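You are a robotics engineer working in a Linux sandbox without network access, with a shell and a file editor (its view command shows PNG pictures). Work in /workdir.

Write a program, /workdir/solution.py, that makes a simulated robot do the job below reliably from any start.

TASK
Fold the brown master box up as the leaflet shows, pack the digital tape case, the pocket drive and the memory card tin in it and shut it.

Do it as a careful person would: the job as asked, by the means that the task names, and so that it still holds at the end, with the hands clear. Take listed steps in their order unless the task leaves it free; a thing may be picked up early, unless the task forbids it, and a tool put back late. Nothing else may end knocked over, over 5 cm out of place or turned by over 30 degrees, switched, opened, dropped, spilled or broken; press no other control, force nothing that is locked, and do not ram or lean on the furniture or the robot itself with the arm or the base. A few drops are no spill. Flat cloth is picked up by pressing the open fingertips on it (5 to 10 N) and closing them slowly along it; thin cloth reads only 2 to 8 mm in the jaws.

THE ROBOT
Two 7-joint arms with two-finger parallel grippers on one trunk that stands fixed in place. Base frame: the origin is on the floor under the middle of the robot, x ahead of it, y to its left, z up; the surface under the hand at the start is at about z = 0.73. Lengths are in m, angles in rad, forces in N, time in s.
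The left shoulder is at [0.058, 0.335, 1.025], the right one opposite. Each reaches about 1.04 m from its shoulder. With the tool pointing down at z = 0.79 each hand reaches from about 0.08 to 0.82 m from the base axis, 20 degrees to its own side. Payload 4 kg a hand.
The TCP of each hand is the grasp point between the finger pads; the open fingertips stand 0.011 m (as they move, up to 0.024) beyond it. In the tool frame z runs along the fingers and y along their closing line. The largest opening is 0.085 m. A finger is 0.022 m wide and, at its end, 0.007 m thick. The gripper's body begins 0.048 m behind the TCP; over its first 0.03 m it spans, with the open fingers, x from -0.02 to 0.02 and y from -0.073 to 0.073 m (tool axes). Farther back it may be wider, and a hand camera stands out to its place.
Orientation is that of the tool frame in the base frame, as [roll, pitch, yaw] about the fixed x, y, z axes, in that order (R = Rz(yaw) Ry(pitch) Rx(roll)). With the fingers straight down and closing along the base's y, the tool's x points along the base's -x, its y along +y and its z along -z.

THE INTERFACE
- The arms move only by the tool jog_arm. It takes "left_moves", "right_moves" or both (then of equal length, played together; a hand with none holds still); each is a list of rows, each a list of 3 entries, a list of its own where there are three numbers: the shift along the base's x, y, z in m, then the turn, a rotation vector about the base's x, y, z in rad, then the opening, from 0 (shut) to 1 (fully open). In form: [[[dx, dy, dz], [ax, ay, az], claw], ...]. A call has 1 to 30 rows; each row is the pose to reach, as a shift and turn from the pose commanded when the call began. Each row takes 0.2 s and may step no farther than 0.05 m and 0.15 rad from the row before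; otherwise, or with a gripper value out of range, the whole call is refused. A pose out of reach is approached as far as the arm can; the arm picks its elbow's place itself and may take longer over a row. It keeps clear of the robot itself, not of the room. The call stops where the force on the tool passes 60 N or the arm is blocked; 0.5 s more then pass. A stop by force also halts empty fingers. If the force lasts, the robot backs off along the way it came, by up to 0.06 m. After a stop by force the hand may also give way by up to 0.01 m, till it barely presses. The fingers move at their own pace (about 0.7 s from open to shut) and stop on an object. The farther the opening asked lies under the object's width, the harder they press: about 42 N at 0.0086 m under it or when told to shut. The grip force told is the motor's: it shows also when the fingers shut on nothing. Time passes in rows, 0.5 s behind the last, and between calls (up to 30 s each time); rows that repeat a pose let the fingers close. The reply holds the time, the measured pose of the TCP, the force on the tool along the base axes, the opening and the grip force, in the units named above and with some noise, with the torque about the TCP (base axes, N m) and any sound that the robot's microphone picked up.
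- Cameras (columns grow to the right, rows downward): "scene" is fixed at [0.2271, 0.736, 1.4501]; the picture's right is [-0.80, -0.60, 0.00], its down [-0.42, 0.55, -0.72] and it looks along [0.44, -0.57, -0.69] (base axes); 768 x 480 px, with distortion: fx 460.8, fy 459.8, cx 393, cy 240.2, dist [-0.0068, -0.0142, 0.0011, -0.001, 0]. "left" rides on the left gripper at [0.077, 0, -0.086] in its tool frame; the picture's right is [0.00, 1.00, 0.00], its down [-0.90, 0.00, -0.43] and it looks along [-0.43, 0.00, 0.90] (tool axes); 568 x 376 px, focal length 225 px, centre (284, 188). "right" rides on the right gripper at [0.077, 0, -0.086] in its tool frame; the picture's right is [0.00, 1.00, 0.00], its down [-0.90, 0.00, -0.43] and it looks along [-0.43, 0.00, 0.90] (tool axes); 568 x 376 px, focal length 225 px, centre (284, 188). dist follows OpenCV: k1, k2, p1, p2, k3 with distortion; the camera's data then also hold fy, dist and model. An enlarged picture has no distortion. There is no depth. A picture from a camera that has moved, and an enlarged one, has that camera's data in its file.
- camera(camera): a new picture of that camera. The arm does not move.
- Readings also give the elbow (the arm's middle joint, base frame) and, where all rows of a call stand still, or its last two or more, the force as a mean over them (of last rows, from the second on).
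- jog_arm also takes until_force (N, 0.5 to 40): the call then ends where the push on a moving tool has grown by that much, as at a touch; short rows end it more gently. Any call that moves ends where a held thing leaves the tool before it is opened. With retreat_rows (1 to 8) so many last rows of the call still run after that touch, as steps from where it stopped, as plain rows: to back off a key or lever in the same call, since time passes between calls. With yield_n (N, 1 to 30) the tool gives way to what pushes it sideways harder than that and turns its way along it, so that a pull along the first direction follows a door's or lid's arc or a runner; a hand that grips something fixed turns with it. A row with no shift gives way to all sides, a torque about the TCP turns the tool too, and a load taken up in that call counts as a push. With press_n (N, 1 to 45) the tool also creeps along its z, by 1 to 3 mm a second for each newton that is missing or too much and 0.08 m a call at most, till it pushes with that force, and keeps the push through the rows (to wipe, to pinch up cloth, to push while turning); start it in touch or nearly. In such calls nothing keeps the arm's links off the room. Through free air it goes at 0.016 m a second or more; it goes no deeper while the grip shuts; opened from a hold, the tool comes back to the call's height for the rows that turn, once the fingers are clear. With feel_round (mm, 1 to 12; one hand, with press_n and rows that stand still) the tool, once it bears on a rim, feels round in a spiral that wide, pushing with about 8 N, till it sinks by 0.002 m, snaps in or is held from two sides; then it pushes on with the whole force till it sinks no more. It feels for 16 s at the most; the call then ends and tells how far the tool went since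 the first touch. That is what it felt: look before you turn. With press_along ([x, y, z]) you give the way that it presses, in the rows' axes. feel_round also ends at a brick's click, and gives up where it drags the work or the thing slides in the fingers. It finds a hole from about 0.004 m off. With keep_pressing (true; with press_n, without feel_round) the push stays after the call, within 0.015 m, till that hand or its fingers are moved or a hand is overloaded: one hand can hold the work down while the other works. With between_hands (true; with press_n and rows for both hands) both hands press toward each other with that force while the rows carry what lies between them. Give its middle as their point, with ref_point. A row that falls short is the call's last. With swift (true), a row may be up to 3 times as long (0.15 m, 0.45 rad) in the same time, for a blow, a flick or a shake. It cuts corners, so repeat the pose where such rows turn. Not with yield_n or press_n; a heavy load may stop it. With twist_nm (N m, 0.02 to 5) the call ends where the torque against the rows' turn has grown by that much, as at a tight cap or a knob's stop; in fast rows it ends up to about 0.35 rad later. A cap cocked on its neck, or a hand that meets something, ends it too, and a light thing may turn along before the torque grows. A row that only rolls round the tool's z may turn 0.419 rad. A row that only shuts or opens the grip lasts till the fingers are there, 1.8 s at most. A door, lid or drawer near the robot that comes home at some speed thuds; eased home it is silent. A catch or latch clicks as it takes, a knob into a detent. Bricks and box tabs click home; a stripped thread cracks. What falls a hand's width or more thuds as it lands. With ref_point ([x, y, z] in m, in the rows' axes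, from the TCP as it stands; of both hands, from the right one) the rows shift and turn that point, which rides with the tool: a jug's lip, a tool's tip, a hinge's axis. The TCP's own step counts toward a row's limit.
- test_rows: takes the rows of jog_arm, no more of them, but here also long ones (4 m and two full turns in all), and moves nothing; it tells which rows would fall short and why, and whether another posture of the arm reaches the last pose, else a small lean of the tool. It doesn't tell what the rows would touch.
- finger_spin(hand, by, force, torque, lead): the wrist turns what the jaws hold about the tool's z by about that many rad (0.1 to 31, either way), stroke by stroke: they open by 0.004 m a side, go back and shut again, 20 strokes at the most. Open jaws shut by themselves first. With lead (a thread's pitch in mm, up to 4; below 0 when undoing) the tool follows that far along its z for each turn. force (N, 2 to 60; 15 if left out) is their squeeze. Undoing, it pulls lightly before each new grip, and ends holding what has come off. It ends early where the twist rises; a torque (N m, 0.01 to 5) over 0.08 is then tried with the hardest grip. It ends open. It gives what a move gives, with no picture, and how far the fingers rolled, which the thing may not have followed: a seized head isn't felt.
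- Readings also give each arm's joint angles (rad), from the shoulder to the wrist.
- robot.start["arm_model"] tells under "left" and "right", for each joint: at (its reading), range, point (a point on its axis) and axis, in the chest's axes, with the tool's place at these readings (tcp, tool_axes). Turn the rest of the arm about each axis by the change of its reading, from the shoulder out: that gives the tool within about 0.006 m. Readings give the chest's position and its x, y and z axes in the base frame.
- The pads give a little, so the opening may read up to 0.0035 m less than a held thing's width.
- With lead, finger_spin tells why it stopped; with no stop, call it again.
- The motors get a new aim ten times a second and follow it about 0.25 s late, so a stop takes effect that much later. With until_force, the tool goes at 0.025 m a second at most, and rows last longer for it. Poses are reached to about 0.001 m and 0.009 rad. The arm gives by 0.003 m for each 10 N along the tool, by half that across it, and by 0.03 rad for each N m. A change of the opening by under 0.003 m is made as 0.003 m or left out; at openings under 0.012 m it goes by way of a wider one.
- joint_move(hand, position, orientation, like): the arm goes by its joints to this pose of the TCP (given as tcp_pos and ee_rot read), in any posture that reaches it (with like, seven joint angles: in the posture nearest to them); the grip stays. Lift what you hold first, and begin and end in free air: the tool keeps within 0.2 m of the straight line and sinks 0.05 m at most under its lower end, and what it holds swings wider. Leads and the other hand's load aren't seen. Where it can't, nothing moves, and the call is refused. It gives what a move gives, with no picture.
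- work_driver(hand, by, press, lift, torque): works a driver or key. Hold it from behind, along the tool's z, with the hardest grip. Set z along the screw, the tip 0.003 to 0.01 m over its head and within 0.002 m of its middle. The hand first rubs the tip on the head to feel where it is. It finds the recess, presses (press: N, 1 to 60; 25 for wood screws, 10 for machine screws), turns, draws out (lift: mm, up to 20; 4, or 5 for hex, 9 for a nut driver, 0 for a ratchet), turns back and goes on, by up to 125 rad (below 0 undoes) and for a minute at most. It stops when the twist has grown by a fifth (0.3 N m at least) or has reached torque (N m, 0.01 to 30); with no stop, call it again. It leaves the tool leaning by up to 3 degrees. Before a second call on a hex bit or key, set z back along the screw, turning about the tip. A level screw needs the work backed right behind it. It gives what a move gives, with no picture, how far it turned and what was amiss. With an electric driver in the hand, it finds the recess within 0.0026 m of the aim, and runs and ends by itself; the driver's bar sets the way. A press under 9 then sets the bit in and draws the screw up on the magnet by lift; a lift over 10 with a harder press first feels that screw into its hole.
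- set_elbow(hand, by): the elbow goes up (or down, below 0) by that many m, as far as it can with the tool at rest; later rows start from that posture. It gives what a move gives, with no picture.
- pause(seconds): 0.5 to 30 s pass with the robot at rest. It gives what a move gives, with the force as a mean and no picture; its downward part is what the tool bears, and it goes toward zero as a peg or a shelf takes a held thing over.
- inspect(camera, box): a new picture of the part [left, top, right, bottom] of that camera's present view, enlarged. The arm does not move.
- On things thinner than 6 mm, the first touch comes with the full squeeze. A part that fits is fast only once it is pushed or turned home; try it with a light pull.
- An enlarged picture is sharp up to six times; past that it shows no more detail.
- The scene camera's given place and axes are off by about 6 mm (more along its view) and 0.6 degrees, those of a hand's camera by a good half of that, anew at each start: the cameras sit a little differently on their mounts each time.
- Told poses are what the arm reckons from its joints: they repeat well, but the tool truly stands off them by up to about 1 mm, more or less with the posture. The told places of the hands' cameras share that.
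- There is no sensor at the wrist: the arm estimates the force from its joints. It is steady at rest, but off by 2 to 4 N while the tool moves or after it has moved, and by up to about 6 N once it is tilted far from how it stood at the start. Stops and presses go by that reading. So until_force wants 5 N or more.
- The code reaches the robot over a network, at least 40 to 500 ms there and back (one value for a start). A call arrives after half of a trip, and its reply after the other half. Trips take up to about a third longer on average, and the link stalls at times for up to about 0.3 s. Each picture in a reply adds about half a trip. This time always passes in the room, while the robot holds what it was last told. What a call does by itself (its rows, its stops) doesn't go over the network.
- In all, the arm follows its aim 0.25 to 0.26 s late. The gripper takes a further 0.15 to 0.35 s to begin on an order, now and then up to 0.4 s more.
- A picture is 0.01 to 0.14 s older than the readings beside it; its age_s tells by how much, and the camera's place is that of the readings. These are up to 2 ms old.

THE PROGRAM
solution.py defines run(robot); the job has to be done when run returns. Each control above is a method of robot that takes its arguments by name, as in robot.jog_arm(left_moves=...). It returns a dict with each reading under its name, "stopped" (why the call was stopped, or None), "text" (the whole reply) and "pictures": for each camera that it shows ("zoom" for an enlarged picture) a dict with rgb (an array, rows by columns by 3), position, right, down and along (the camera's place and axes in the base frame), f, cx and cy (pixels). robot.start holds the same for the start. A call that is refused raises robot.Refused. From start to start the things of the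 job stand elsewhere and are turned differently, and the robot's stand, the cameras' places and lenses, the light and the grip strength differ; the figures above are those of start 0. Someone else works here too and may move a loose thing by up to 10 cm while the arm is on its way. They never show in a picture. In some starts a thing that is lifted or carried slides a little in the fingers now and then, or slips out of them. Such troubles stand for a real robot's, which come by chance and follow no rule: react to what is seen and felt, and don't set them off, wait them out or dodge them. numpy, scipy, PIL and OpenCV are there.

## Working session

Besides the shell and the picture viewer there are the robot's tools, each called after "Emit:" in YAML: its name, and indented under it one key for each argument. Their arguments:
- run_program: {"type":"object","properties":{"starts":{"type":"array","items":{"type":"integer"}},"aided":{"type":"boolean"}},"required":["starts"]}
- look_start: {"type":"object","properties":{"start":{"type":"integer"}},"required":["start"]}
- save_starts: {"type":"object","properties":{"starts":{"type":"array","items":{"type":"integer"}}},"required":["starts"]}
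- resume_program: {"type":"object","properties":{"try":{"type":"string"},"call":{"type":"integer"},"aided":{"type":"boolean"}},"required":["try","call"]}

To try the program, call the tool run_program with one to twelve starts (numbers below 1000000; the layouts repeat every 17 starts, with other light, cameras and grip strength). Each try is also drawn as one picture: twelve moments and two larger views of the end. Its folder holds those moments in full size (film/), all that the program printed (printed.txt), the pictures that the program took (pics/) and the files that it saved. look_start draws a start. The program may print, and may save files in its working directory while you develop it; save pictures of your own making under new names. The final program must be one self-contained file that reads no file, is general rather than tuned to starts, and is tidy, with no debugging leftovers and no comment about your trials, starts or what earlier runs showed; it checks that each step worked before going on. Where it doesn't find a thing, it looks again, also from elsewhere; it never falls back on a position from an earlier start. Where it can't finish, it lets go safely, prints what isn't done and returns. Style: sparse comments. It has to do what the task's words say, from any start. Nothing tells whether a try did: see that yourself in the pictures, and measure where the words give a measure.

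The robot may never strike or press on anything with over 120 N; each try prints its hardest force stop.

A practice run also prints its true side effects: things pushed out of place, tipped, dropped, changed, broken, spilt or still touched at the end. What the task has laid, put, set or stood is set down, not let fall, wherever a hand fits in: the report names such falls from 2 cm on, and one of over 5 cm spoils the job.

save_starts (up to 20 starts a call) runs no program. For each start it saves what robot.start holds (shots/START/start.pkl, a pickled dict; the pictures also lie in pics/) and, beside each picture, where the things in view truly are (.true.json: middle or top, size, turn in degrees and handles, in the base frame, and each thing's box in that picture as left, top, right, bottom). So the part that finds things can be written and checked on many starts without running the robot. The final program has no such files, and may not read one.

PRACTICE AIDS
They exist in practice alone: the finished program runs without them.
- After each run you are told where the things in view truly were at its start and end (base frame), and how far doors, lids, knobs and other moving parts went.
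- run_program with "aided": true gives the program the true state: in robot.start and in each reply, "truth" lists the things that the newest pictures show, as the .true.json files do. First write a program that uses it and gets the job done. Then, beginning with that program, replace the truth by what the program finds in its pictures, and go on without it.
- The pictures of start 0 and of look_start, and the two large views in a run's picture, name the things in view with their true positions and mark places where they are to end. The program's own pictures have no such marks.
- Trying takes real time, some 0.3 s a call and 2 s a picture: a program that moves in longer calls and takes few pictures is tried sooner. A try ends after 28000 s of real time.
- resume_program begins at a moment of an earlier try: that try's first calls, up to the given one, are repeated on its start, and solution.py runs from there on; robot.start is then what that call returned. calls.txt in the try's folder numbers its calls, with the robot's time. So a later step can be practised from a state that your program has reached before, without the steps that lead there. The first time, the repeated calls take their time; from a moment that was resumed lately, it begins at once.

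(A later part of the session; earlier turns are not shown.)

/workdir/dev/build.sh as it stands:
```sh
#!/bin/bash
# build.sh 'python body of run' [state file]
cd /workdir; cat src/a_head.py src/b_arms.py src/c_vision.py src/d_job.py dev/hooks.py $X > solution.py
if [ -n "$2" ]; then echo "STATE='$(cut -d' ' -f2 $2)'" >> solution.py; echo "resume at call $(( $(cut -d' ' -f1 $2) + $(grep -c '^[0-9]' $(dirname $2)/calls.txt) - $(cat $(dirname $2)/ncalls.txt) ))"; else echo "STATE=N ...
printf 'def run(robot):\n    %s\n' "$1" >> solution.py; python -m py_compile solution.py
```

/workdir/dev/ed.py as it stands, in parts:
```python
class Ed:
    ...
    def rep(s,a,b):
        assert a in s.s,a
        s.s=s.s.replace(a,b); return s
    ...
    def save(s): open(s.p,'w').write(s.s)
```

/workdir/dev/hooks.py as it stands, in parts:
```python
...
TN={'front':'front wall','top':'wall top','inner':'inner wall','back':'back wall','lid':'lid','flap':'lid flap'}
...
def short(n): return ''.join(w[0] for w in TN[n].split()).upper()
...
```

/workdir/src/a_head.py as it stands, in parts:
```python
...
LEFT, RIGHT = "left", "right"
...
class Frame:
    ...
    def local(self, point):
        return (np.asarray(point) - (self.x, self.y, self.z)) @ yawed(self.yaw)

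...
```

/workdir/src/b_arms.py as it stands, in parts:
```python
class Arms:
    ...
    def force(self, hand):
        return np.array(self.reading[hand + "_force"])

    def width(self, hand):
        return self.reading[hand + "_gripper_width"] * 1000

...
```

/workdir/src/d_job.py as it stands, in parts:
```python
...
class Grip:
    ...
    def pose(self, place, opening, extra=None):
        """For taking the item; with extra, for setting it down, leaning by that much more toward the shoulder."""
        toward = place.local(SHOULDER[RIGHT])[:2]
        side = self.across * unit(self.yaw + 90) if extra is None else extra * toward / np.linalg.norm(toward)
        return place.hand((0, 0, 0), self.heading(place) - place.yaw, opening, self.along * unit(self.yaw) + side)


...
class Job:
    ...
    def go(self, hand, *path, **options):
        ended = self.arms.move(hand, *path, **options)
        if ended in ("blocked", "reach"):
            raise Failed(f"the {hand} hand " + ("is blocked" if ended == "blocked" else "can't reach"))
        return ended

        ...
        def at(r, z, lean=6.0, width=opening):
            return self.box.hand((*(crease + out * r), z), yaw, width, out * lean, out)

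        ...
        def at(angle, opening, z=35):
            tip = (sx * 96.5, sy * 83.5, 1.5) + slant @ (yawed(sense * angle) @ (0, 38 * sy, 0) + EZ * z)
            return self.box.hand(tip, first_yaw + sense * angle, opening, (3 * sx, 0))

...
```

Emit:
run_program:
  starts: [8,10,11,12,13,14]
  aided: true

```text
start 8: the program ran to its end; ended at 777 s after 449 calls; force stops 0; side effects: none; picture: runs/058_start8/film.png
truly, at the start (base frame, m): brown master box middle [0.485, 0.13, 0.731], turned -3.0 degrees; digital tape case middle [0.68, -0.143, 0.747], turned -82.0 degrees; brown master box inside top [0.485, 0.131, 0.733], turned -3.0 degrees; pocket drive middle [0.593, -0.156, 0.747], turned -82.0 degrees; memory card tin middle [0.506, -0.169, 0.747], turned -82.0 degrees; brown master box back wall middle [0.492, 0.243, 0.731], turned to -0.0 degrees (shut 90.0, open 0.0); brown master box right back ear middle [0.614, 0.235, 0.731], turned to 0.0 degrees (shut 90.0, open 0.0); brown master box right side middle [0.608, 0.122, 0.731], turned to 0.0 degrees (shut 90.0, open 0.0); brown master box left back ear middle [0.369, 0.249, 0.731], turned to 0.0 degrees (shut 90.0, open 0.0); brown master box lid middle [0.498, 0.351, 0.731], turned to 0.0 degrees (shut 90.0, open 0.0); brown master box left side middle [0.362, 0.137, 0.731], turned to -0.0 degrees (shut 90.0, open 0.0); brown master box right lid wing middle [0.611, 0.347, 0.731], turned to 0.0 degrees (shut 90.0, open 0.0); brown master box front wall middle [0.478, 0.017, 0.731], turned to -0.0 degrees (shut 90.0, open 0.0); brown master box left lid wing middle [0.386, 0.361, 0.731], turned to 0.0 degrees (shut 90.0, open 0.0); brown master box right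 front ear middle [0.601, 0.01, 0.731], turned to -0.0 degrees (shut 90.0, open 0.0); brown master box wall top middle [0.476, -0.013, 0.731], turned to -0.0 degrees (shut 90.0, open 0.0)
truly, at the end (base frame, m): brown master box wall top middle [0.536, 0.001, 0.785], turned to 78.9 degrees (shut 90.0, open 0.0); masters board middle [0.593, -0.156, 0.734], turned -82.0 degrees; brown master box front wall middle [0.536, -0.002, 0.758], turned to 89.6 degrees (shut 90.0, open 0.0); brown master box lid flap middle [0.535, 0.009, 0.764], turned to 87.7 degrees (shut 90.0, open 0.0); brown master box inner wall middle [0.536, 0.005, 0.76], turned to 100.2 degrees (shut 90.0, open 0.0); brown master box back wall middle [0.535, 0.172, 0.758], turned to 87.6 degrees (shut 90.0, open 0.0); brown master box left back ear middle [0.467, 0.168, 0.758], turned to 89.6 degrees (shut 90.0, open 0.0); brown master box lid middle [0.535, 0.092, 0.785], turned to 92.0 degrees (shut 90.0, open 0.0); brown master box left lid wing middle [0.444, 0.088, 0.764], turned to 91.4 degrees (shut 90.0, open 0.0); brown master box right lid wing middle [0.627, 0.089, 0.764], turned to 90.9 degrees (shut 90.0, open 0.0); brown master box left side middle [0.438, 0.084, 0.758], turned to 89.2 degrees (shut 90.0, open 0.0); brown master box right side middle [0.632, 0.085, 0.758], turned to 89.2 degrees (shut 90.0, open 0.0); yellow choir t-shirt middle [0.73, -0.354, 0.763], its own corners (two of the hem, then the upper outer ends) [[0.664, -0.357, 0.731], [0.72, -0.359, 0.731], [0.758, -0.453, 0.731], [0.672, -0.276, 0.736]], the middle of its top edge [0.812, -0.36, 0.732], 20% lying open; master box leaflet middle [0.862, 0.111, 0.863], turned -90.0 degrees
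truly, parts that move: brown master box back wall turns from 90 (shut) to 0 (open) degrees: -0 at the start, -1.5 to 90.5 on the way, 87.6 at the end; brown master box right back ear turns from 90 (shut) to 0 (open) degrees: 0 at the start, -15.7 to 143 on the way, 89.6 at the end; brown master box right side turns from 90 (shut) to 0 (open) degrees: 0 at the start, 0 to 141.9 on the way, 89.2 at the end; brown master box left back ear turns from 90 (shut) to 0 (open) degrees: 0 at the start, -23.6 to 141.8 on the way, 89.6 at the end; brown master box lid turns from 90 (shut) to 0 (open) degrees: 0 at the start, -1.1 to 92 on the way, 92 at the end; brown master box left side turns from 90 (shut) to 0 (open) degrees: -0 at the start, -0 to 144.8 on the way, 89.2 at the end; brown master box right lid wing turns from 90 (shut) to 0 (open) degrees: 0 at the start, 0 to 155.2 on the way, 90.9 at the end; brown master box front wall turns from 90 (shut) to 0 (open) degrees: -0 at the start, -0.6 to 91.7 on the way, 89.6 at the end
  share 0.89 n 2673 wrong 0 [0] c16 F3 ; [1] c27 F17 535,168,-0.4; RS 83/83 LS 5/2 LS 84/85 [2] c78 F14 ; RFE 83/84 RBE 84/84 LBE 83/83 LFE 84/84 [3] c125 F3 ; IW 25/26 [4] c149 F13 ;Trouble: the inner wall doesn't fold over
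Trouble: the inner wall doesn't fold over
 F28 F34 F39 F45 F45 F45Trouble: the tabs don't click home
 ! 261 LT  ! 269  click, click F26 [5] c273 F46 ; [6] c291 F2 ; RLW 93/91 LLW 94/92 LF 49/51 [7] c345 F14 ; [8] c359 F3 534,88,0.6; s0.73 s0.64 s0.67  digi q0.82  digi q0.72 [9] c382 F3 ;  pock q0.81  pock q0.86 [10] c398 F3 ;  memo q0.79  memo q0.81 [11] c414 F3 ;  lid 89+89 [12] c442 F12 534,84,0.6;END FW=90 WT=79 IW=100 BW=88 L=92 LF=88 LS=89 LLW=91 LFE=90 LBE=90 RS=89 RLW=91 RFE=90 RBE=90

start 10: the program ran to its end; ended at 817 s after 454 calls; force stops 0; side effects: none; picture: runs/058_start10/film.png
truly, at the start (base frame, m): brown master box middle [0.601, 0.247, 0.731], turned -31.0 degrees; digital tape case middle [0.573, -0.197, 0.747], turned -171.0 degrees; brown master box inside top [0.602, 0.249, 0.733], turned -31.0 degrees; pocket drive middle [0.56, -0.11, 0.747], turned -171.0 degrees; memory card tin middle [0.546, -0.023, 0.747], turned -171.0 degrees; brown master box left side middle [0.496, 0.312, 0.731], turned to 0.0 degrees (shut 90.0, open 0.0); brown master box left front ear middle [0.437, 0.216, 0.731], turned to -0.0 degrees (shut 90.0, open 0.0); brown master box front wall middle [0.542, 0.151, 0.731], turned to -0.0 degrees (shut 90.0, open 0.0); brown master box wall top middle [0.526, 0.125, 0.731], turned to -0.0 degrees (shut 90.0, open 0.0); brown master box left back ear middle [0.555, 0.408, 0.731], turned to 0.0 degrees (shut 90.0, open 0.0); brown master box inner wall middle [0.511, 0.1, 0.731], turned to -0.0 degrees (shut 90.0, open 0.0); brown master box back wall middle [0.66, 0.344, 0.731], turned to -0.0 degrees (shut 90.0, open 0.0); brown master box right side middle [0.706, 0.183, 0.731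], turned to 0.0 degrees (shut 90.0, open 0.0); brown master box right front ear middle [0.647, 0.087, 0.731], turned to -0.0 degrees (shut 90.0, open 0.0); masters board middle [0.56, -0.11, 0.734], turned -171.0 degrees; brown master box right back ear middle [0.765, 0.279, 0.731], turned to 0.0 degrees (shut 90.0, open 0.0)
truly, at the end (base frame, m): brown master box wall top middle [0.498, 0.077, 0.785], turned to 88.5 degrees (shut 90.0, open 0.0); masters board middle [0.56, -0.11, 0.734], turned -171.0 degrees; brown master box front wall middle [0.498, 0.074, 0.758], turned to 89.5 degrees (shut 90.0, open 0.0); brown master box lid flap middle [0.498, 0.085, 0.763], turned to 87.6 degrees (shut 90.0, open 0.0); brown master box inner wall middle [0.498, 0.081, 0.759], turned to 90.7 degrees (shut 90.0, open 0.0); brown master box back wall middle [0.499, 0.248, 0.758], turned to 87.6 degrees (shut 90.0, open 0.0); brown master box left back ear middle [0.431, 0.245, 0.758], turned to 89.4 degrees (shut 90.0, open 0.0); brown master box lid middle [0.498, 0.168, 0.785], turned to 92.1 degrees (shut 90.0, open 0.0); brown master box right lid wing middle [0.59, 0.164, 0.764], turned to 91.5 degrees (shut 90.0, open 0.0); brown master box left lid wing middle [0.406, 0.165, 0.764], turned to 89.9 degrees (shut 90.0, open 0.0); brown master box right side middle [0.595, 0.16, 0.758], turned to 89.3 degrees (shut 90.0, open 0.0); brown master box left side middle [0.401, 0.161, 0.758], turned to 89.3 degrees (shut 90.0, open 0.0); yellow choir t-shirt middle [0.78, -0.254, 0.763], its own corners (two of the hem, then the upper outer ends) [[0.714, -0.257, 0.731], [0.77, -0.259, 0.731], [0.808, -0.353, 0.731], [0.722, -0.176, 0.736]], the middle of its top edge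 [0.862, -0.26, 0.732], 20% lying open
truly, parts that move: brown master box left side turns from 90 (shut) to 0 (open) degrees: 0 at the start, 0 to 143.2 on the way, 89.3 at the end; brown master box left front ear turns from 90 (shut) to 0 (open) degrees: -0 at the start, -19.4 to 142.6 on the way, 89.6 at the end; brown master box front wall turns from 90 (shut) to 0 (open) degrees: -0 at the start, -0.6 to 91.1 on the way, 89.5 at the end; brown master box wall top turns from 90 (shut) to 0 (open) degrees: -0 at the start, -0.1 to 91.8 on the way, 88.5 at the end; brown master box left back ear turns from 90 (shut) to 0 (open) degrees: 0 at the start, -19.4 to 141.1 on the way, 89.4 at the end; brown master box inner wall turns from 90 (shut) to 0 (open) degrees: -0 at the start, -0.7 to 122.4 on the way, 90.7 at the end; brown master box back wall turns from 90 (shut) to 0 (open) degrees: -0 at the start, -0.4 to 90.5 on the way, 87.6 at the end; brown master box right side turns from 90 (shut) to 0 (open) degrees: 0 at the start, 0 to 142.7 on the way, 89.3 at the end
  share 0.89 n 2590 wrong 0 [0] c16 F3 ;Trouble: the blank can't be slid into place
 [1] c112 F14 503,271,-1.0; RS 84/84 ! 137 LT  LS 85/84 [2] c146 F14 ; RFE 84/85 RBE 83/84 LBE 83/83 LFE 83/84 [3] c193 F5 ; IW 25/26 [4] c217 F14 ;Trouble: the inner wall doesn't fold over
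 ! 234 LT  ! 257 LT  ! 265  click, click F29 [5] c269 F36 ; [6] c287 F7 ; RLW 95/92 ! 313 LT  LLW 92/90 LF 52/52 [7] c339 F13 ; [8] c353 F5 498,164,-0.2; s0.71 s0.71 s0.73  digi q0.82  digi q0.85 [9] c376 F5 ;  pock q0.83  pock q0.84  pock q0.83  pock q0.83 [10] c400 F3 ;  memo q0.78  memo q0.82 [11] c416 F4 ;  lid 90+88 [12] c447 F11 498,161,-0.4;END FW=90 WT=88 IW=91 BW=88 L=92 LF=88 LS=89 LLW=90 LFE=90 LBE=89 RS=89 RLW=92 RFE=90 RBE=89

start 11: the program ran to its end; ended at 686 s after 411 calls; force stops 0; side effects: none; picture: runs/058_start11/film.png
truly, at the start (base frame, m): brown master box middle [0.479, 0.116, 0.731], turned 1.0 degrees; digital tape case middle [0.769, -0.197, 0.747], turned -93.0 degrees; brown master box inside top [0.479, 0.117, 0.733], turned 1.0 degrees; pocket drive middle [0.681, -0.192, 0.747], turned -93.0 degrees; memory card tin middle [0.593, -0.187, 0.747], turned -93.0 degrees; brown master box left side middle [0.356, 0.113, 0.731], turned to -0.0 degrees (shut 90.0, open 0.0); brown master box front wall middle [0.481, 0.002, 0.731], turned to -0.0 degrees (shut 90.0, open 0.0); brown master box back wall middle [0.476, 0.229, 0.731], turned to -0.0 degrees (shut 90.0, open 0.0); brown master box wall top middle [0.482, -0.027, 0.731], turned to -0.0 degrees (shut 90.0, open 0.0); brown master box left front ear middle [0.358, 0.001, 0.731], turned to -0.0 degrees (shut 90.0, open 0.0); brown master box left back ear middle [0.353, 0.226, 0.731], turned to 0.0 degrees (shut 90.0, open 0.0); brown master box right side middle [0.602, 0.118, 0.731], turned to 0.0 degrees (shut 90.0, open 0.0); brown master box inner wall middle [0.483, -0.057, 0.731], turned to -0.0 degrees (shut 90.0, open 0.0); brown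 master box right front ear middle [0.604, 0.006, 0.731], turned to -0.0 degrees (shut 90.0, open 0.0); masters board middle [0.681, -0.192, 0.734], turned -93.0 degrees; brown master box right back ear middle [0.599, 0.231, 0.731], turned to 0.0 degrees (shut 90.0, open 0.0)
truly, at the end (base frame, m): brown master box wall top middle [0.537, 0.002, 0.785], turned to 81.9 degrees (shut 90.0, open 0.0); brown master box front wall middle [0.537, -0.001, 0.758], turned to 89.5 degrees (shut 90.0, open 0.0); brown master box inner wall middle [0.537, 0.006, 0.759], turned to 97.3 degrees (shut 90.0, open 0.0); brown master box lid flap middle [0.537, 0.011, 0.761], turned to 86.8 degrees (shut 90.0, open 0.0); brown master box back wall middle [0.537, 0.173, 0.758], turned to 87.6 degrees (shut 90.0, open 0.0); masters board middle [0.681, -0.192, 0.734], turned -93.0 degrees; brown master box lid middle [0.537, 0.093, 0.784], turned to 93.0 degrees (shut 90.0, open 0.0); brown master box left lid wing middle [0.445, 0.09, 0.763], turned to 91.5 degrees (shut 90.0, open 0.0); brown master box right lid wing middle [0.628, 0.09, 0.763], turned to 91.5 degrees (shut 90.0, open 0.0); brown master box left side middle [0.44, 0.086, 0.758], turned to 89.4 degrees (shut 90.0, open 0.0); brown master box right side middle [0.633, 0.086, 0.758], turned to 89.4 degrees (shut 90.0, open 0.0); yellow choir t-shirt middle [0.73, -0.404, 0.763], its own corners (two of the hem, then the upper outer ends) [[0.664, -0.407, 0.731], [0.72, -0.409, 0.731], [0.758, -0.503, 0.731], [0.672, -0.326, 0.736]], the middle of its top edge [0.812, -0.41, 0.732], 20% lying open; master box leaflet middle [0.848, 0.117, 0.863], turned -93.0 degrees
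truly, parts that move: brown master box left side turns from 90 (shut) to 0 (open) degrees: -0 at the start, -0 to 143.8 on the way, 89.4 at the end; brown master box front wall turns from 90 (shut) to 0 (open) degrees: -0 at the start, -0.2 to 90.5 on the way, 89.5 at the end; brown master box back wall turns from 90 (shut) to 0 (open) degrees: -0 at the start, -1.9 to 90.5 on the way, 87.6 at the end; brown master box wall top turns from 90 (shut) to 0 (open) degrees: -0 at the start, -0.1 to 81.9 on the way, 81.9 at the end; brown master box left front ear turns from 90 (shut) to 0 (open) degrees: -0 at the start, -20.9 to 140.2 on the way, 89.6 at the end; brown master box left back ear turns from 90 (shut) to 0 (open) degrees: 0 at the start, -20.9 to 140.2 on the way, 89.6 at the end; brown master box right side turns from 90 (shut) to 0 (open) degrees: 0 at the start, 0 to 143.1 on the way, 89.4 at the end; brown master box inner wall turns from 90 (shut) to 0 (open) degrees: -0 at the start, -0 to 121.1 on the way, 97.3 at the end
  share 0.84 n 2472 wrong 0 [0] c16 F3 ; [1] c27 F16 533,167,0.5; RS 5/82 RS 3/84 RS 3/85 RS 2/85Trouble: the side wall doesn't stay folded
 RS 86/85 LS 88/84 [2] c134 F18 ; RFE 84/84 RBE 82/84 LBE 81/82 LFE 82/82 [3] c181 F3 ; IW 25/27 [4] c205 F13 ; ! 220 LT  ! 228  click, click F25 [5] c232 F29 ; [6] c250 F6 ; RLW 95/92 LLW 95/92 LF 49/52 [7] c304 F13 ; [8] c318 F3 536,87,-0.3; s0.69 s0.65 s0.70  digi q0.82  digi q0.86 [9] c341 F4 ;  pock q0.82  pock q0.88 [10] c359 F5 ;  memo q0.83  memo q0.82 [11] c375 F4 ;  lid 89+88 [12] c404 F13 536,86,-0.2;END FW=90 WT=82 IW=97 BW=88 L=93 LF=87 LS=89 LLW=92 LFE=90 LBE=90 RS=89 RLW=92 RFE=90 RBE=90

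start 12: the program ran to its end; ended at 635 s after 361 calls; force stops 0; side effects: none; picture: runs/058_start12/film.png
truly, at the start (base frame, m): brown master box middle [0.664, 0.245, 0.731], turned 10.0 degrees; digital tape case middle [0.753, -0.083, 0.747], turned -87.0 degrees; brown master box inside top [0.664, 0.247, 0.733], turned 10.0 degrees; pocket drive middle [0.665, -0.088, 0.747], turned -87.0 degrees; memory card tin middle [0.577, -0.093, 0.747], turned -87.0 degrees; brown master box left back ear middle [0.523, 0.335, 0.731], turned to 0.0 degrees (shut 90.0, open 0.0); brown master box left side middle [0.543, 0.224, 0.731], turned to 0.0 degrees (shut 90.0, open 0.0); masters board middle [0.665, -0.088, 0.734], turned -87.0 degrees; brown master box left lid wing middle [0.514, 0.447, 0.731], turned to 0.0 degrees (shut 90.0, open 0.0); brown master box left front ear middle [0.562, 0.113, 0.731], turned to -0.0 degrees (shut 90.0, open 0.0); brown master box back wall middle [0.644, 0.356, 0.731], turned to -0.0 degrees (shut 90.0, open 0.0); brown master box lid middle [0.626, 0.463, 0.731], turned to 0.0 degrees (shut 90.0, open 0.0); brown master box front wall middle [0.683, 0.133, 0.731], turned to -0.0 degrees (shut 90.0, open 0.0); brown master box inner wall middle [0.694, 0.075, 0.731], turned to -0.0 degrees (shut 90.0, open 0.0); brown master box wall top middle [0.689, 0.104, 0.731], turned to -0.0 degrees (shut 90.0, open 0.0); yellow choir t-shirt middle [0.83, -0.304, 0.763], its own corners (two of the hem, then the upper outer ends) [[0.764, -0.307, 0.731], [0.82, -0.309, 0.731], [0.858, -0.403, 0.731], [0.772, -0.226, 0.736]], the middle of its top edge [0.912, -0.31, 0.732], 20% lying open
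truly, at the end (base frame, m): brown master box wall top middle [0.54, 0.006, 0.784], turned to 91.7 degrees (shut 90.0, open 0.0); brown master box front wall middle [0.54, 0.003, 0.758], turned to 89.5 degrees (shut 90.0, open 0.0); brown master box inner wall middle [0.54, 0.01, 0.758], turned to 87.5 degrees (shut 90.0, open 0.0); brown master box lid flap middle [0.54, 0.015, 0.761], turned to 86.9 degrees (shut 90.0, open 0.0); masters board middle [0.665, -0.088, 0.734], turned -87.0 degrees; brown master box back wall middle [0.544, 0.177, 0.758], turned to 87.6 degrees (shut 90.0, open 0.0); brown master box lid middle [0.542, 0.097, 0.784], turned to 92.8 degrees (shut 90.0, open 0.0); brown master box right lid wing middle [0.634, 0.092, 0.763], turned to 89.7 degrees (shut 90.0, open 0.0); brown master box right side middle [0.639, 0.088, 0.758], turned to 89.6 degrees (shut 90.0, open 0.0); brown master box left lid wing middle [0.45, 0.096, 0.763], turned to 89.9 degrees (shut 90.0, open 0.0); brown master box left side middle [0.445, 0.092, 0.758], turned to 89.6 degrees (shut 90.0, open 0.0); yellow choir t-shirt middle [0.83, -0.304, 0.763], its own corners (two of the hem, then the upper outer ends) [[0.764, -0.307, 0.731], [0.82, -0.309, 0.731], [0.858, -0.403, 0.731], [0.772, -0.226, 0.736]], the middle of its top edge [0.912, -0.31, 0.732], 20% lying open
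truly, parts that move: brown master box left back ear turns from 90 (shut) to 0 (open) degrees: 0 at the start, -21.7 to 143.5 on the way, 90 at the end; brown master box left side turns from 90 (shut) to 0 (open) degrees: 0 at the start, -0.2 to 144.1 on the way, 89.6 at the end; brown master box left lid wing turns from 90 (shut) to 0 (open) degrees: 0 at the start, 0 to 153.8 on the way, 89.9 at the end; brown master box left front ear turns from 90 (shut) to 0 (open) degrees: -0 at the start, -21.8 to 143.1 on the way, 89.6 at the end; brown master box back wall turns from 90 (shut) to 0 (open) degrees: -0 at the start, -1.7 to 90.5 on the way, 87.6 at the end; brown master box lid turns from 90 (shut) to 0 (open) degrees: 0 at the start, -1.1 to 92.8 on the way, 92.8 at the end; brown master box front wall turns from 90 (shut) to 0 (open) degrees: -0 at the start, -0.1 to 91.3 on the way, 89.5 at the end; brown master box inner wall turns from 90 (shut) to 0 (open) degrees: -0 at the start, -1 to 121.2 on the way, 87.5 at the end
  share 0.86 n 2566 wrong 0 [0] c17 F4 ; [1] c38 F13 542,204,0.4; RS 84/83 ! 61 LT  LS 3/-0 ! 73 LT  LS 83/84 [2] c82 F13 ; RFE 82/83 RBE 84/84 LBE 86/84 LFE 83/84 [3] c129 F3 ; IW 23/19 [4] c153 F14 ; ! 175  click, click F31 [5] c179 F33 ; [6] c197 F10 ; RLW 91/90 ! 223 LT  LLW 92/91 LF 51/52 [7] c249 F13 ; [8] c263 F8 543,96,-0.8; s0.66 s0.74 s0.74  digi q0.82  digi q0.89 [9] c288 F4 ;  pock q0.80  pock q0.88 [10] c306 F4 ;  memo q0.78  memo q0.80 [11] c324 F4 ;  lid 88+89 [12] c354 F15 542,89,-1.3;END FW=90 WT=92 IW=88 BW=88 L=93 LF=87 LS=90 LLW=90 LFE=90 LBE=90 RS=90 RLW=90 RFE=90 RBE=90

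start 13: the program ran to its end; ended at 782 s after 430 calls; force stops 0; side effects: none; picture: runs/058_start13/film.png
truly, at the start (base frame, m): brown master box middle [0.591, 0.088, 0.731], turned 0.0 degrees; digital tape case middle [0.784, -0.189, 0.747], turned -86.0 degrees; brown master box inside top [0.591, 0.09, 0.733], turned 0.0 degrees; pocket drive middle [0.697, -0.194, 0.747], turned -86.0 degrees; memory card tin middle [0.609, -0.2, 0.747], turned -86.0 degrees; brown master box left back ear middle [0.468, 0.2, 0.731], turned to 0.0 degrees (shut 90.0, open 0.0); brown master box left lid wing middle [0.478, 0.312, 0.731], turned to 0.0 degrees (shut 90.0, open 0.0); brown master box back wall middle [0.591, 0.201, 0.731], turned to -0.0 degrees (shut 90.0, open 0.0); brown master box lid middle [0.59, 0.309, 0.731], turned to 0.0 degrees (shut 90.0, open 0.0); brown master box left side middle [0.468, 0.088, 0.731], turned to -0.0 degrees (shut 90.0, open 0.0); masters board middle [0.697, -0.194, 0.734], turned -86.0 degrees; brown master box lid flap middle [0.59, 0.413, 0.731], turned to 0.0 degrees (shut 90.0, open 0.0); brown master box right back ear middle [0.714, 0.201, 0.731], turned to 0.0 degrees (shut 90.0, open 0.0); brown master box inner wall middle [0.592, -0.084, 0.731], turned to -0.0 degrees (shut 90.0, open 0.0); brown master box right lid wing middle [0.703, 0.313, 0.731], turned to 0.0 degrees (shut 90.0, open 0.0); brown master box left front ear middle [0.468, -0.025, 0.731], turned to -0.0 degrees (shut 90.0, open 0.0)
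truly, at the end (base frame, m): brown master box wall top middle [0.545, 0.003, 0.785], turned to 79.0 degrees (shut 90.0, open 0.0); brown master box front wall middle [0.545, 0.0, 0.758], turned to 89.6 degrees (shut 90.0, open 0.0); brown master box inner wall middle [0.545, 0.007, 0.76], turned to 100.1 degrees (shut 90.0, open 0.0); brown master box lid flap middle [0.546, 0.012, 0.763], turned to 87.5 degrees (shut 90.0, open 0.0); brown master box back wall middle [0.546, 0.174, 0.758], turned to 87.6 degrees (shut 90.0, open 0.0); masters board middle [0.697, -0.194, 0.734], turned -86.0 degrees; brown master box left back ear middle [0.478, 0.17, 0.758], turned to 89.6 degrees (shut 90.0, open 0.0); brown master box lid middle [0.546, 0.094, 0.785], turned to 92.3 degrees (shut 90.0, open 0.0); brown master box right lid wing middle [0.638, 0.09, 0.764], turned to 89.8 degrees (shut 90.0, open 0.0); brown master box left lid wing middle [0.454, 0.091, 0.764], turned to 90.7 degrees (shut 90.0, open 0.0); brown master box right side middle [0.643, 0.087, 0.758], turned to 89.3 degrees (shut 90.0, open 0.0); brown master box left side middle [0.449, 0.087, 0.758], turned to 89.3 degrees (shut 90.0, open 0.0); yellow choir t-shirt middle [0.83, -0.404, 0.763], its own corners (two of the hem, then the upper outer ends) [[0.764, -0.407, 0.731], [0.82, -0.409, 0.731], [0.858, -0.503, 0.731], [0.772, -0.326, 0.736]], the middle of its top edge [0.912, -0.41, 0.732], 20% lying open
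truly, parts that move: brown master box left back ear turns from 90 (shut) to 0 (open) degrees: 0 at the start, -21.2 to 139.8 on the way, 89.6 at the end; brown master box left lid wing turns from 90 (shut) to 0 (open) degrees: 0 at the start, 0 to 154.5 on the way, 90.7 at the end; brown master box back wall turns from 90 (shut) to 0 (open) degrees: -0 at the start, -0.4 to 90.5 on the way, 87.6 at the end; brown master box lid turns from 90 (shut) to 0 (open) degrees: 0 at the start, -0.1 to 92.3 on the way, 92.3 at the end; brown master box left side turns from 90 (shut) to 0 (open) degrees: -0 at the start, -0.6 to 143.9 on the way, 89.3 at the end; brown master box lid flap turns from 90 (shut) to 0 (open) degrees: 0 at the start, 0 to 105.9 on the way, 87.5 at the end; brown master box right back ear turns from 90 (shut) to 0 (open) degrees: 0 at the start, -16.5 to 139.2 on the way, 89.6 at the end; brown master box inner wall turns from 90 (shut) to 0 (open) degrees: -0 at the start, -1.1 to 121.7 on the way, 100.1 at the end
  share 0.80 n 2422 wrong 0 [0] c16 F3 ; [1] c34 F14 545,172,0.2; RS 82/83 ! 60 LT  LS 85/84 [2] c69 F12 ; ! 78 LT  RFE 82/82 RBE 82/81 LBE 82/82 LFE 82/83 [3] c117 F5 ; IW 22/20 [4] c141 F15 ;Trouble: the inner wall doesn't fold over
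Trouble: the inner wall doesn't fold over
Trouble: the inner wall doesn't fold over
 ! 234  click, click F26 [5] c239 F32 ; [6] c272 F5 ; RLW 92/90 ! 300 LT  LLW 92/91 LF 51/52 [7] c323 F12 ; [8] c337 F5 545,89,-0.0; s0.68 s0.57 s0.67  digi q0.82  digi q0.89 [9] c360 F4 ;  pock q0.81  pock q0.89 [10] c376 F5 ;  memo q0.80  memo q0.77 [11] c392 F5 ;  lid 88+89 [12] c423 F11 545,86,-0.1;END FW=90 WT=79 IW=100 BW=88 L=92 LF=88 LS=89 LLW=91 LFE=90 LBE=90 RS=89 RLW=90 RFE=90 RBE=90

start 14: the program ran to its end; ended at 693 s after 400 calls; force stops 0; side effects: none; picture: runs/058_start14/film.png
truly, at the start (base frame, m): brown master box middle [0.632, 0.234, 0.731], turned 20.0 degrees; digital tape case middle [0.572, -0.064, 0.747], turned 95.0 degrees; brown master box inside top [0.632, 0.236, 0.733], turned 20.0 degrees; pocket drive middle [0.66, -0.057, 0.747], turned 95.0 degrees; memory card tin middle [0.747, -0.049, 0.747], turned 95.0 degrees; masters board middle [0.66, -0.057, 0.734], turned 95.0 degrees; brown master box left front ear middle [0.555, 0.087, 0.731], turned to -0.0 degrees (shut 90.0, open 0.0); brown master box left back ear middle [0.478, 0.298, 0.731], turned to 0.0 degrees (shut 90.0, open 0.0); brown master box back wall middle [0.593, 0.341, 0.731], turned to -0.0 degrees (shut 90.0, open 0.0); brown master box left lid wing middle [0.45, 0.407, 0.731], turned to 0.0 degrees (shut 90.0, open 0.0); brown master box left side middle [0.516, 0.192, 0.731], turned to 0.0 degrees (shut 90.0, open 0.0); brown master box lid middle [0.557, 0.442, 0.731], turned to -0.0 degrees (shut 90.0, open 0.0); brown master box inner wall middle [0.691, 0.072, 0.731], turned to -0.0 degrees (shut 90.0, open 0.0); brown master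 box wall top middle [0.681, 0.1, 0.731], turned to -0.0 degrees (shut 90.0, open 0.0); brown master box front wall middle [0.671, 0.128, 0.731], turned to -0.0 degrees (shut 90.0, open 0.0); yellow choir t-shirt middle [0.83, -0.254, 0.763], its own corners (two of the hem, then the upper outer ends) [[0.764, -0.257, 0.731], [0.82, -0.259, 0.731], [0.858, -0.353, 0.731], [0.772, -0.176, 0.736]], the middle of its top edge [0.912, -0.26, 0.732], 20% lying open
truly, at the end (base frame, m): brown master box middle [0.553, 0.128, 0.731], turned -1.0 degrees; brown master box wall top middle [0.551, 0.044, 0.785], turned to 86.2 degrees (shut 90.0, open 0.0); brown master box front wall middle [0.551, 0.041, 0.758], turned to 89.5 degrees (shut 90.0, open 0.0); masters board middle [0.66, -0.057, 0.734], turned 95.0 degrees; brown master box inner wall middle [0.552, 0.048, 0.759], turned to 93.0 degrees (shut 90.0, open 0.0); brown master box lid flap middle [0.552, 0.053, 0.763], turned to 87.4 degrees (shut 90.0, open 0.0); brown master box back wall middle [0.554, 0.216, 0.758], turned to 87.6 degrees (shut 90.0, open 0.0); brown master box lid middle [0.553, 0.135, 0.785], turned to 92.3 degrees (shut 90.0, open 0.0); brown master box right lid wing middle [0.645, 0.13, 0.764], turned to 89.8 degrees (shut 90.0, open 0.0); brown master box left lid wing middle [0.461, 0.133, 0.764], turned to 90.1 degrees (shut 90.0, open 0.0); brown master box right side middle [0.649, 0.127, 0.758], turned to 89.3 degrees (shut 90.0, open 0.0); brown master box left side middle [0.456, 0.129, 0.758], turned to 89.3 degrees (shut 90.0, open 0.0); yellow choir t-shirt middle [0.83, -0.254, 0.763], its own corners (two of the hem, then the upper outer ends) [[0.764, -0.257, 0.731],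 [0.82, -0.259, 0.731], [0.858, -0.353, 0.731], [0.772, -0.176, 0.736]], the middle of its top edge [0.912, -0.26, 0.732], 20% lying open; master box leaflet middle [0.944, 0.362, 0.863], turned -92.0 degrees; workbench lamp switch middle [0.458, -0.402, 0.633], turned to 7.0 degrees (shut -7.0, open 7.0)
truly, parts that move: brown master box left front ear turns from 90 (shut) to 0 (open) degrees: -0 at the start, -18.9 to 143.4 on the way, 89.6 at the end; brown master box left back ear turns from 90 (shut) to 0 (open) degrees: 0 at the start, -18.8 to 143.3 on the way, 90 at the end; brown master box back wall turns from 90 (shut) to 0 (open) degrees: -0 at the start, -1.1 to 90.5 on the way, 87.6 at the end; brown master box left lid wing turns from 90 (shut) to 0 (open) degrees: 0 at the start, 0 to 154.1 on the way, 90.1 at the end; brown master box left side turns from 90 (shut) to 0 (open) degrees: 0 at the start, 0 to 143 on the way, 89.3 at the end; brown master box lid turns from 90 (shut) to 0 (open) degrees: -0 at the start, -1.2 to 92.3 on the way, 92.3 at the end; brown master box inner wall turns from 90 (shut) to 0 (open) degrees: -0 at the start, -1.3 to 122.4 on the way, 93 at the end; brown master box wall top turns from 90 (shut) to 0 (open) degrees: -0 at the start, -0.1 to 88.2 on the way, 86.2 at the end
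  share 0.81 n 2462 wrong 0 [0] c16 F3 ; [1] c37 F12 551,240,0.8; RS 81/82 ! 63 LT  LS 85/84 [2] c72 F14 ; RFE 84/84 RBE 85/84 LBE 85/84 LFE 84/84 [3] c119 F5 ; IW 19/23 [4] c143 F13 ;Trouble: the inner wall doesn't fold over
Trouble: the inner wall doesn't fold over
 ! 206 LT  ! 218  click, click F28 [5] c222 F29 ; [6] c240 F11 ; RLW 92/90 ! 266 LT  LLW 92/91 LF 51/52 [7] c292 F13 ; [8] c306 F4 554,132,-0.7; s0.67 s0.59 s0.72  digi q0.79  digi q0.85 [9] c329 F3 ;  pock q0.86  pock q0.85 [10] c347 F3 ;  memo q0.82  memo q0.80 [11] c363 F3 ;  lid 88+91 [12] c393 F10 553,127,-0.9;END FW=90 WT=86 IW=93 BW=88 L=92 LF=87 LS=89 LLW=90 LFE=90 LBE=90 RS=89 RLW=90 RFE=90 RBE=90
```

```bash
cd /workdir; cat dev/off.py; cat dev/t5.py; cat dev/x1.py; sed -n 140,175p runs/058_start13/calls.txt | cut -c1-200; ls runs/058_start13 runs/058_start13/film
```

```text
import pickle,glob,sys,time
for f in ('a_head','b_arms','c_vision','d_job'): exec(open(f'/workdir/src/{f}.py').read())
exec(open('/workdir/dev/hooks.py').read())
from PIL import Image
def load(run):
    return pickle.load(open(glob.glob(f'/workdir/runs/{run}*')[0]+'/log.pkl','rb'))
def pic(d): return Picture(d['camera'],d['data'],np.r_[d['errors'][d['camera']],0,0,0][:9])
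def bx(d): b=d['box']; return Box(b['x'],b['y'],b['yaw'],b['z'],b['angles'])
def overlay(p,box,S=2,color=(0,255,255),match=True):
    im=cv2.resize((255*(np.asarray(p.data['rgb'])/255.)**0.75).astype(np.uint8),None,fx=S,fy=S,interpolation=cv2.INTER_CUBIC)
    if box is not None:
        px=p.project(edge_points(box)[0]); px=px[p.inside(px)]
        for q in px: cv2.circle(im,tuple(np.round((q+.5)*S-.5).astype(int)),1,color,-1)
        if match:
            m=match_outline(p,box,3)
            for q in m[2]: cv2.circle(im,tuple(np.round((q+.5)*S-.5).astype(int)),2,(255,0,0),-1)
    return im
def mont(ims,n,W=None,out='/workdir/v/r.png'):
    W=W or 1700//n; H=int(W*376/568); m=np.zeros((H*((len(ims)+n-1)//n),W*n,3),np.uint8)
    for j,im in enumerate(ims): m[(j//n)*H:(j//n+1)*H,(j%n)*W:(j%n+1)*W]=cv2.resize(im,(W,H),interpolation=cv2.INTER_AREA)
    Image.fromarray(m).save(out)
def terr(b,d):
    t=d['truth'].get('brown master box')
    return np.array([b.x-t['centre'][0]*1e3,b.y-t['centre'][1]*1e3,b.yaw-t['yaw']]) if t else None
import json,os
def shot(k):
    st=pickle.load(open(f'/workdir/shots/{k}/start.pkl','rb')); T={}
    for f in glob.glob(f'/workdir/shots/{k}/pics/*.true.json'):
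        j=json.load(open(f)); j=j if isinstance(j,list) else j.get('things',j)
        for t in j: T[t['name']]=t
    return {c:Picture(c,d,np.zeros(9)) for c,d in st['pictures'].items()},T
# t5.py run:call,call run:call ...
exec(open('/workdir/dev/off.py').read())
import os
if os.path.exists('/workdir/v/r.png'): os.remove('/workdir/v/r.png')
ims=[]
for arg in sys.argv[1:]:
    run,calls=arg.split(':'); L=load(run)
    if not calls: print(run,' '.join('%d%s:%s'%(d['call'],d['camera'][0],d['fn'][0][:4]) for d in L)); continue
    for d in L:
        if str(d['call']) not in calls.split(','): continue
        p=pic(d); b0=bx(d) if d['box'] else None
        if 'measure' in d:
            n=d['measure']; a=np.arange(-15,121.); sc=crease_scores(p,b0,n,a); b0.angles[n]=a[sc.argmax()]
        ims.append(overlay(p,b0,match=False))
if ims: mont(ims,3,W=520)
def dragtest(job,spy):
    a=job.arms
    def fingers(frame,h,sp):
        P={LEFT: job.reaching(LEFT, frame, (*sp[0], h[0]), 250), RIGHT: job.reaching(RIGHT, frame, (*sp[1], h[1]), -125 - frame.yaw)}
        for k in P: P[k][2]+=11*np.radians(np.hypot(*P[k][3:5]))
        return P
    def both(sp,*st,**o):
        P=[fingers(f,h,sp) for f,h in st]; return a.move_both({k:[p[k] for p in P] for k in SHOULDER},**o)
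    def say(tag): print(' ',tag,*['%s F%s'%(h[0],np.round(a.force(h))) for h in SHOULDER],end='')
    E=((40,322),(0,-172))
    for h,sp,py,D in (((-1,-5),E,75,-6),((1,-8),E,322,-6),((1,-3),E,322,-6),((1,-3),E,322,6),((-3,-1),E,-172,-6),((1,-4),((40,322),(-124,-113)),322,-6)):
        both(sp,(job.box,(110,110)),hold=1); job.look(LEFT); b=job.box
        piv=b.world((0,py,0)); 
        def rot(d):
            f=Frame(0,0,b.yaw+d); p=f.world((0,py,0)); return Frame(piv[0]-p[0],piv[1]-p[1],b.yaw+d)
        print(h,py,D,'lean',np.round(fingers(b,h,sp)[RIGHT][3:5]),end='')
        both(sp,(b,(12,12)),hold=1); both(sp,(b,h),step=6,hold=3); say('down')
        both(sp,*[(rot(D*d/4),h) for d in (1,2,3,4)],step=10,hold=2); say('end')
        both(sp,(rot(D),(20,20)),step=30); both(sp,(rot(D),(110,110)),hold=1); job.box=Box(rot(D/2).x,rot(D/2).y,b.yaw+D/2); job.look(LEFT); print(' turned %.1f'%(job.box.yaw-b.yaw),np.round(job.box.world((0,py,0))-piv))
140 259.3 s jog_arm
141 260.5 s pause
142 262.6 s jog_arm
143 262.8 s camera
144 264.5 s jog_arm
145 266.6 s jog_arm
146 267.8 s jog_arm
147 268.0 s camera
148 269.7 s jog_arm
149 271.4 s jog_arm
150 275.6 s jog_arm
151 278.9 s jog_arm
152 281.4 s jog_arm
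153 283.0 s jog_arm
154 285.6 s jog_arm
155 287.5 s jog_arm
156 289.9 s jog_arm
157 291.3 s jog_arm
158 292.7 s jog_arm
159 294.6 s jog_arm
160 295.9 s jog_arm
161 297.4 s jog_arm
162 299.8 s jog_arm
163 301.7 s jog_arm
164 302.0 s camera
165 302.3 s camera
166 302.7 s camera
167 303.1 s camera
168 305.4 s jog_arm
169 305.6 s camera
170 307.3 s jog_arm
171 309.4 s jog_arm
172 311.8 s jog_arm
173 312.0 s camera
174 314.0 s jog_arm
175 317.8 s jog_arm
runs/058_start13:
calls.txt
film
film.png
log.pkl
ncalls.txt
pics
printed.txt
solution.py
state_fold_lid_flaps.txt
state_lay_out.txt
state_lift_front.txt
state_lower_tray.txt
state_pack0.txt
state_pack1.txt
state_pack2.txt
state_raise_back.txt
state_raise_sides.txt
state_roll_front.txt
state_shut.txt
state_survey.txt
state_turn_ears.txt

runs/058_start13/film:
00_0s.png
01_44s.png
02_98s.png
03_139s.png
04_198s.png
05_286s.png
06_401s.png
07_494s.png
08_567s.png
09_624s.png
10_733s.png
11_782s.png
```

```bash
cd /workdir; cat > dev/x2.py <<'E'
def trace2(job,spy,cam='scene',keys=('front','top','inner',('side',-1),('side',1),('ear',-1,-1),('ear',1,-1))):
    plain=job.arms.move_both
    def mb(paths,**k):
        r=plain(paths,**k); a=job.arms
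        spy.camera(camera=cam); t=spy.T.get('brown master box')
        s=' '.join('%s %s w%.1f F%s'%(h[0],np.round(job.box.local(a.pose(h)[:3]-0)),a.width(h),np.round(a.force(h))) for h in paths)
        e=job.box.local(np.array(t['centre'])*1e3)
        print(spy.calls,s.replace('. ',' ').replace('.]',']'),'box %.1f %.1f %.1f'%(e[0],e[1],t['yaw']-job.box.yaw),' '.join('%s=%.0f'%(short(n),spy.T[TN[n]]['now']) for n in keys if TN[n] in spy.T),r or '')
        return r
    job.arms.move_both=mb
E
X=dev/x2.py dev/build.sh 'job,spy=drive(robot,[trace2,lambda j,s:j.roll_front()],STATE)' runs/058_start13/state_lift_front.txt
```

```text
resume at call 141
```

Emit:
resume_program:
  try: "058_start13"
  call: 141
  aided: true

```text
start 13: the program ran to its end; ended at 291 s after 27 calls; force stops 0; side effects: masterbox is still touched; masterbox front is still touched; masterbox inner is still touched; picture: runs/059_start13/film.png
truly, at the start (base frame, m): brown master box middle [0.591, 0.088, 0.731], turned 0.0 degrees; digital tape case middle [0.784, -0.189, 0.747], turned -86.0 degrees; brown master box inside top [0.591, 0.09, 0.733], turned 0.0 degrees; pocket drive middle [0.697, -0.194, 0.747], turned -86.0 degrees; memory card tin middle [0.609, -0.2, 0.747], turned -86.0 degrees; brown master box left back ear middle [0.468, 0.2, 0.731], turned to 0.0 degrees (shut 90.0, open 0.0); brown master box left lid wing middle [0.478, 0.312, 0.731], turned to 0.0 degrees (shut 90.0, open 0.0); brown master box back wall middle [0.591, 0.201, 0.731], turned to -0.0 degrees (shut 90.0, open 0.0); brown master box lid middle [0.59, 0.309, 0.731], turned to 0.0 degrees (shut 90.0, open 0.0); brown master box left side middle [0.468, 0.088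, 0.731], turned to -0.0 degrees (shut 90.0, open 0.0); masters board middle [0.697, -0.194, 0.734], turned -86.0 degrees; brown master box lid flap middle [0.59, 0.413, 0.731], turned to 0.0 degrees (shut 90.0, open 0.0); brown master box right back ear middle [0.714, 0.201, 0.731], turned to 0.0 degrees (shut 90.0, open 0.0); brown master box inner wall middle [0.592, -0.084, 0.731], turned to -0.0 degrees (shut 90.0, open 0.0); brown master box right lid wing middle [0.703, 0.313, 0.731], turned to 0.0 degrees (shut 90.0, open 0.0); brown master box left front ear middle [0.468, -0.025, 0.731], turned to -0.0 degrees (shut 90.0, open 0.0)
truly, at the end (base frame, m): brown master box middle [0.54, 0.167, 0.731], turned 0.0 degrees; digital tape case middle [0.784, -0.189, 0.747], turned -86.0 degrees; brown master box inside top [0.54, 0.169, 0.733], turned 0.0 degrees; pocket drive middle [0.697, -0.194, 0.747], turned -86.0 degrees; memory card tin middle [0.609, -0.2, 0.747], turned -86.0 degrees; brown master box wall top middle [0.539, 0.084, 0.787], turned to 54.2 degrees (shut 90.0, open 0.0); brown master box inner wall middle [0.539, 0.089, 0.762], turned to 121.0 degrees (shut 90.0, open 0.0); brown master box front wall middle [0.539, 0.081, 0.758], turned to 90.4 degrees (shut 90.0, open 0.0); brown master box back wall middle [0.541, 0.281, 0.732], turned to 0.0 degrees (shut 90.0, open 0.0); brown master box left back ear middle [0.472, 0.255, 0.759], turned to 82.2 degrees (shut 90.0, open 0.0); brown master box right front ear middle [0.608, 0.084, 0.759], turned to 89.9 degrees (shut 90.0, open 0.0); brown master box right back ear middle [0.609, 0.255, 0.759], turned to 81.1 degrees (shut 90.0, open 0.0); brown master box left side middle [0.442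, 0.168, 0.758], turned to 87.5 degrees (shut 90.0, open 0.0); brown master box right side middle [0.638, 0.167, 0.758], turned to 87.5 degrees (shut 90.0, open 0.0); brown master box lid middle [0.541, 0.389, 0.732], turned to -0.0 degrees (shut 90.0, open 0.0); brown master box left lid wing middle [0.429, 0.393, 0.732], turned to 0.0 degrees (shut 90.0, open 0.0)
truly, parts that move: brown master box left back ear turns from 90 (shut) to 0 (open) degrees: 0 at the start, -21.2 to 139.8 on the way, 82.2 at the end; brown master box left lid wing turns from 90 (shut) to 0 (open) degrees: 0 at the start, 0 to 0 on the way, 0 at the end; brown master box back wall turns from 90 (shut) to 0 (open) degrees: -0 at the start, -0.2 to -0 on the way, 0 at the end; brown master box lid turns from 90 (shut) to 0 (open) degrees: 0 at the start, 0 to 0.1 on the way, -0 at the end; brown master box left side turns from 90 (shut) to 0 (open) degrees: -0 at the start, -0.6 to 143.9 on the way, 87.5 at the end; brown master box lid flap turns from 90 (shut) to 0 (open) degrees: 0 at the start, 0 to 0 on the way, 0 at the end; brown master box right back ear turns from 90 (shut) to 0 (open) degrees: 0 at the start, -16.5 to 139.2 on the way, 81.1 at the end; brown master box inner wall turns from 90 (shut) to 0 (open) degrees: -0 at the start, -1.1 to 122.8 on the way, 121 at the end
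2 l [ -0  67 124] w0.0 F[1 2 1] box -1.1 0.1 0.0 FW=0 WT=19 IW=0 LS=83 RS=84 LFE=83 RFE=82 
5 l [ 1 67 30] w0.0 F[ 0 -0 -0] box 1.1 -0.3 0.5 FW=0 WT=19 IW=0 LS=83 RS=84 LFE=83 RFE=82 
7 l [-1 68 24] w0.0 F[ 1  1 27] box 1.1 -0.3 0.5 FW=0 WT=19 IW=0 LS=83 RS=84 LFE=83 RFE=82 
9 r [  -0 -223  107] w0.0 F[ 0 -3 -1] box 1.1 -0.3 0.5 FW=0 WT=19 IW=0 LS=83 RS=84 LFE=83 RFE=82 
12 r [   0 -229   50] w0.0 F[ 1 -2 -1] box 1.0 -1.5 0.2 FW=0 WT=19 IW=0 LS=83 RS=84 LFE=83 RFE=82 
14 r [   0 -214   25] w0.0 F[ -1 -11   1] box 1.0 -1.5 0.2 FW=-0 WT=20 IW=0 LS=83 RS=84 LFE=83 RFE=82 
16 r [  -0 -100  116] w0.0 F[ 1 -5  1] box 1.0 -1.5 0.2 FW=72 WT=35 IW=8 LS=82 RS=82 LFE=86 RFE=86 
18 r [  1 -72  77] w54.7 F[-0 -2  5] box 1.0 -1.5 0.2 FW=91 WT=49 IW=32 LS=82 RS=82 LFE=98 RFE=98 
20 r [  1 -75  64] w31.9 F[-4 -8 21] box 1.0 -1.5 0.2 FW=91 WT=31 IW=95 LS=83 RS=83 LFE=92 RFE=92 
22 r [  1 -77  59] w27.6 F[-4 -4 19] box 1.0 -1.5 0.2 FW=89 WT=35 IW=106 LS=85 RS=85 LFE=89 RFE=89 
24 r [  1 -82  50] w15.1 F[-0 -3  7] box 1.0 -1.5 0.2 FW=90 WT=50 IW=119 LS=87 RS=87 LFE=90 RFE=90 
FAILED in f call 24 Failed("the inner wall doesn't fold over")
[('roll_front', 939)]
END FW=90 WT=54 IW=121 LS=88 LFE=90 LBE=82 RS=88 RFE=90 RBE=81
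```

```bash
cd /workdir; cat dev/ed.py; python - <<'E'
import sys; sys.path.insert(0,'dev')
from ed import Ed
e=Ed('d_job')
e.rep('''        self.go(RIGHT, at(-80, 21, 0, 7), step=3, hold=5)
        if not 7.5''','''        self.go(RIGHT, at(-80, 21, 0, 7), step=3, hold=8)
        for _ in range(4):
            if self.arms.width(RIGHT) > 11.5:
                self.go(RIGHT, at(-80, 21, 0, self.arms.width(RIGHT) + 3), hold=3)
                self.go(RIGHT, at(-80, 21, 0, 3), hold=10)
        if not 7.5''')
e.save()
E
X=dev/x2.py dev/build.sh 'job,spy=drive(robot,[trace2,lambda j,s:j.roll_front()],STATE)' runs/058_start13/state_lift_front.txt
```

```text
class Ed:
    def __init__(s,f): s.p=f'/workdir/src/{f}.py' if '/' not in f else f; s.s=open(s.p).read()
    def rep(s,a,b):
        assert a in s.s,a
        s.s=s.s.replace(a,b); return s
    def between(s,a,b,new):
        i=s.s.index(a); j=s.s.index(b,i); s.s=s.s[:i]+new+s.s[j:]; return s
    def save(s): open(s.p,'w').write(s.s)
resume at call 141
```

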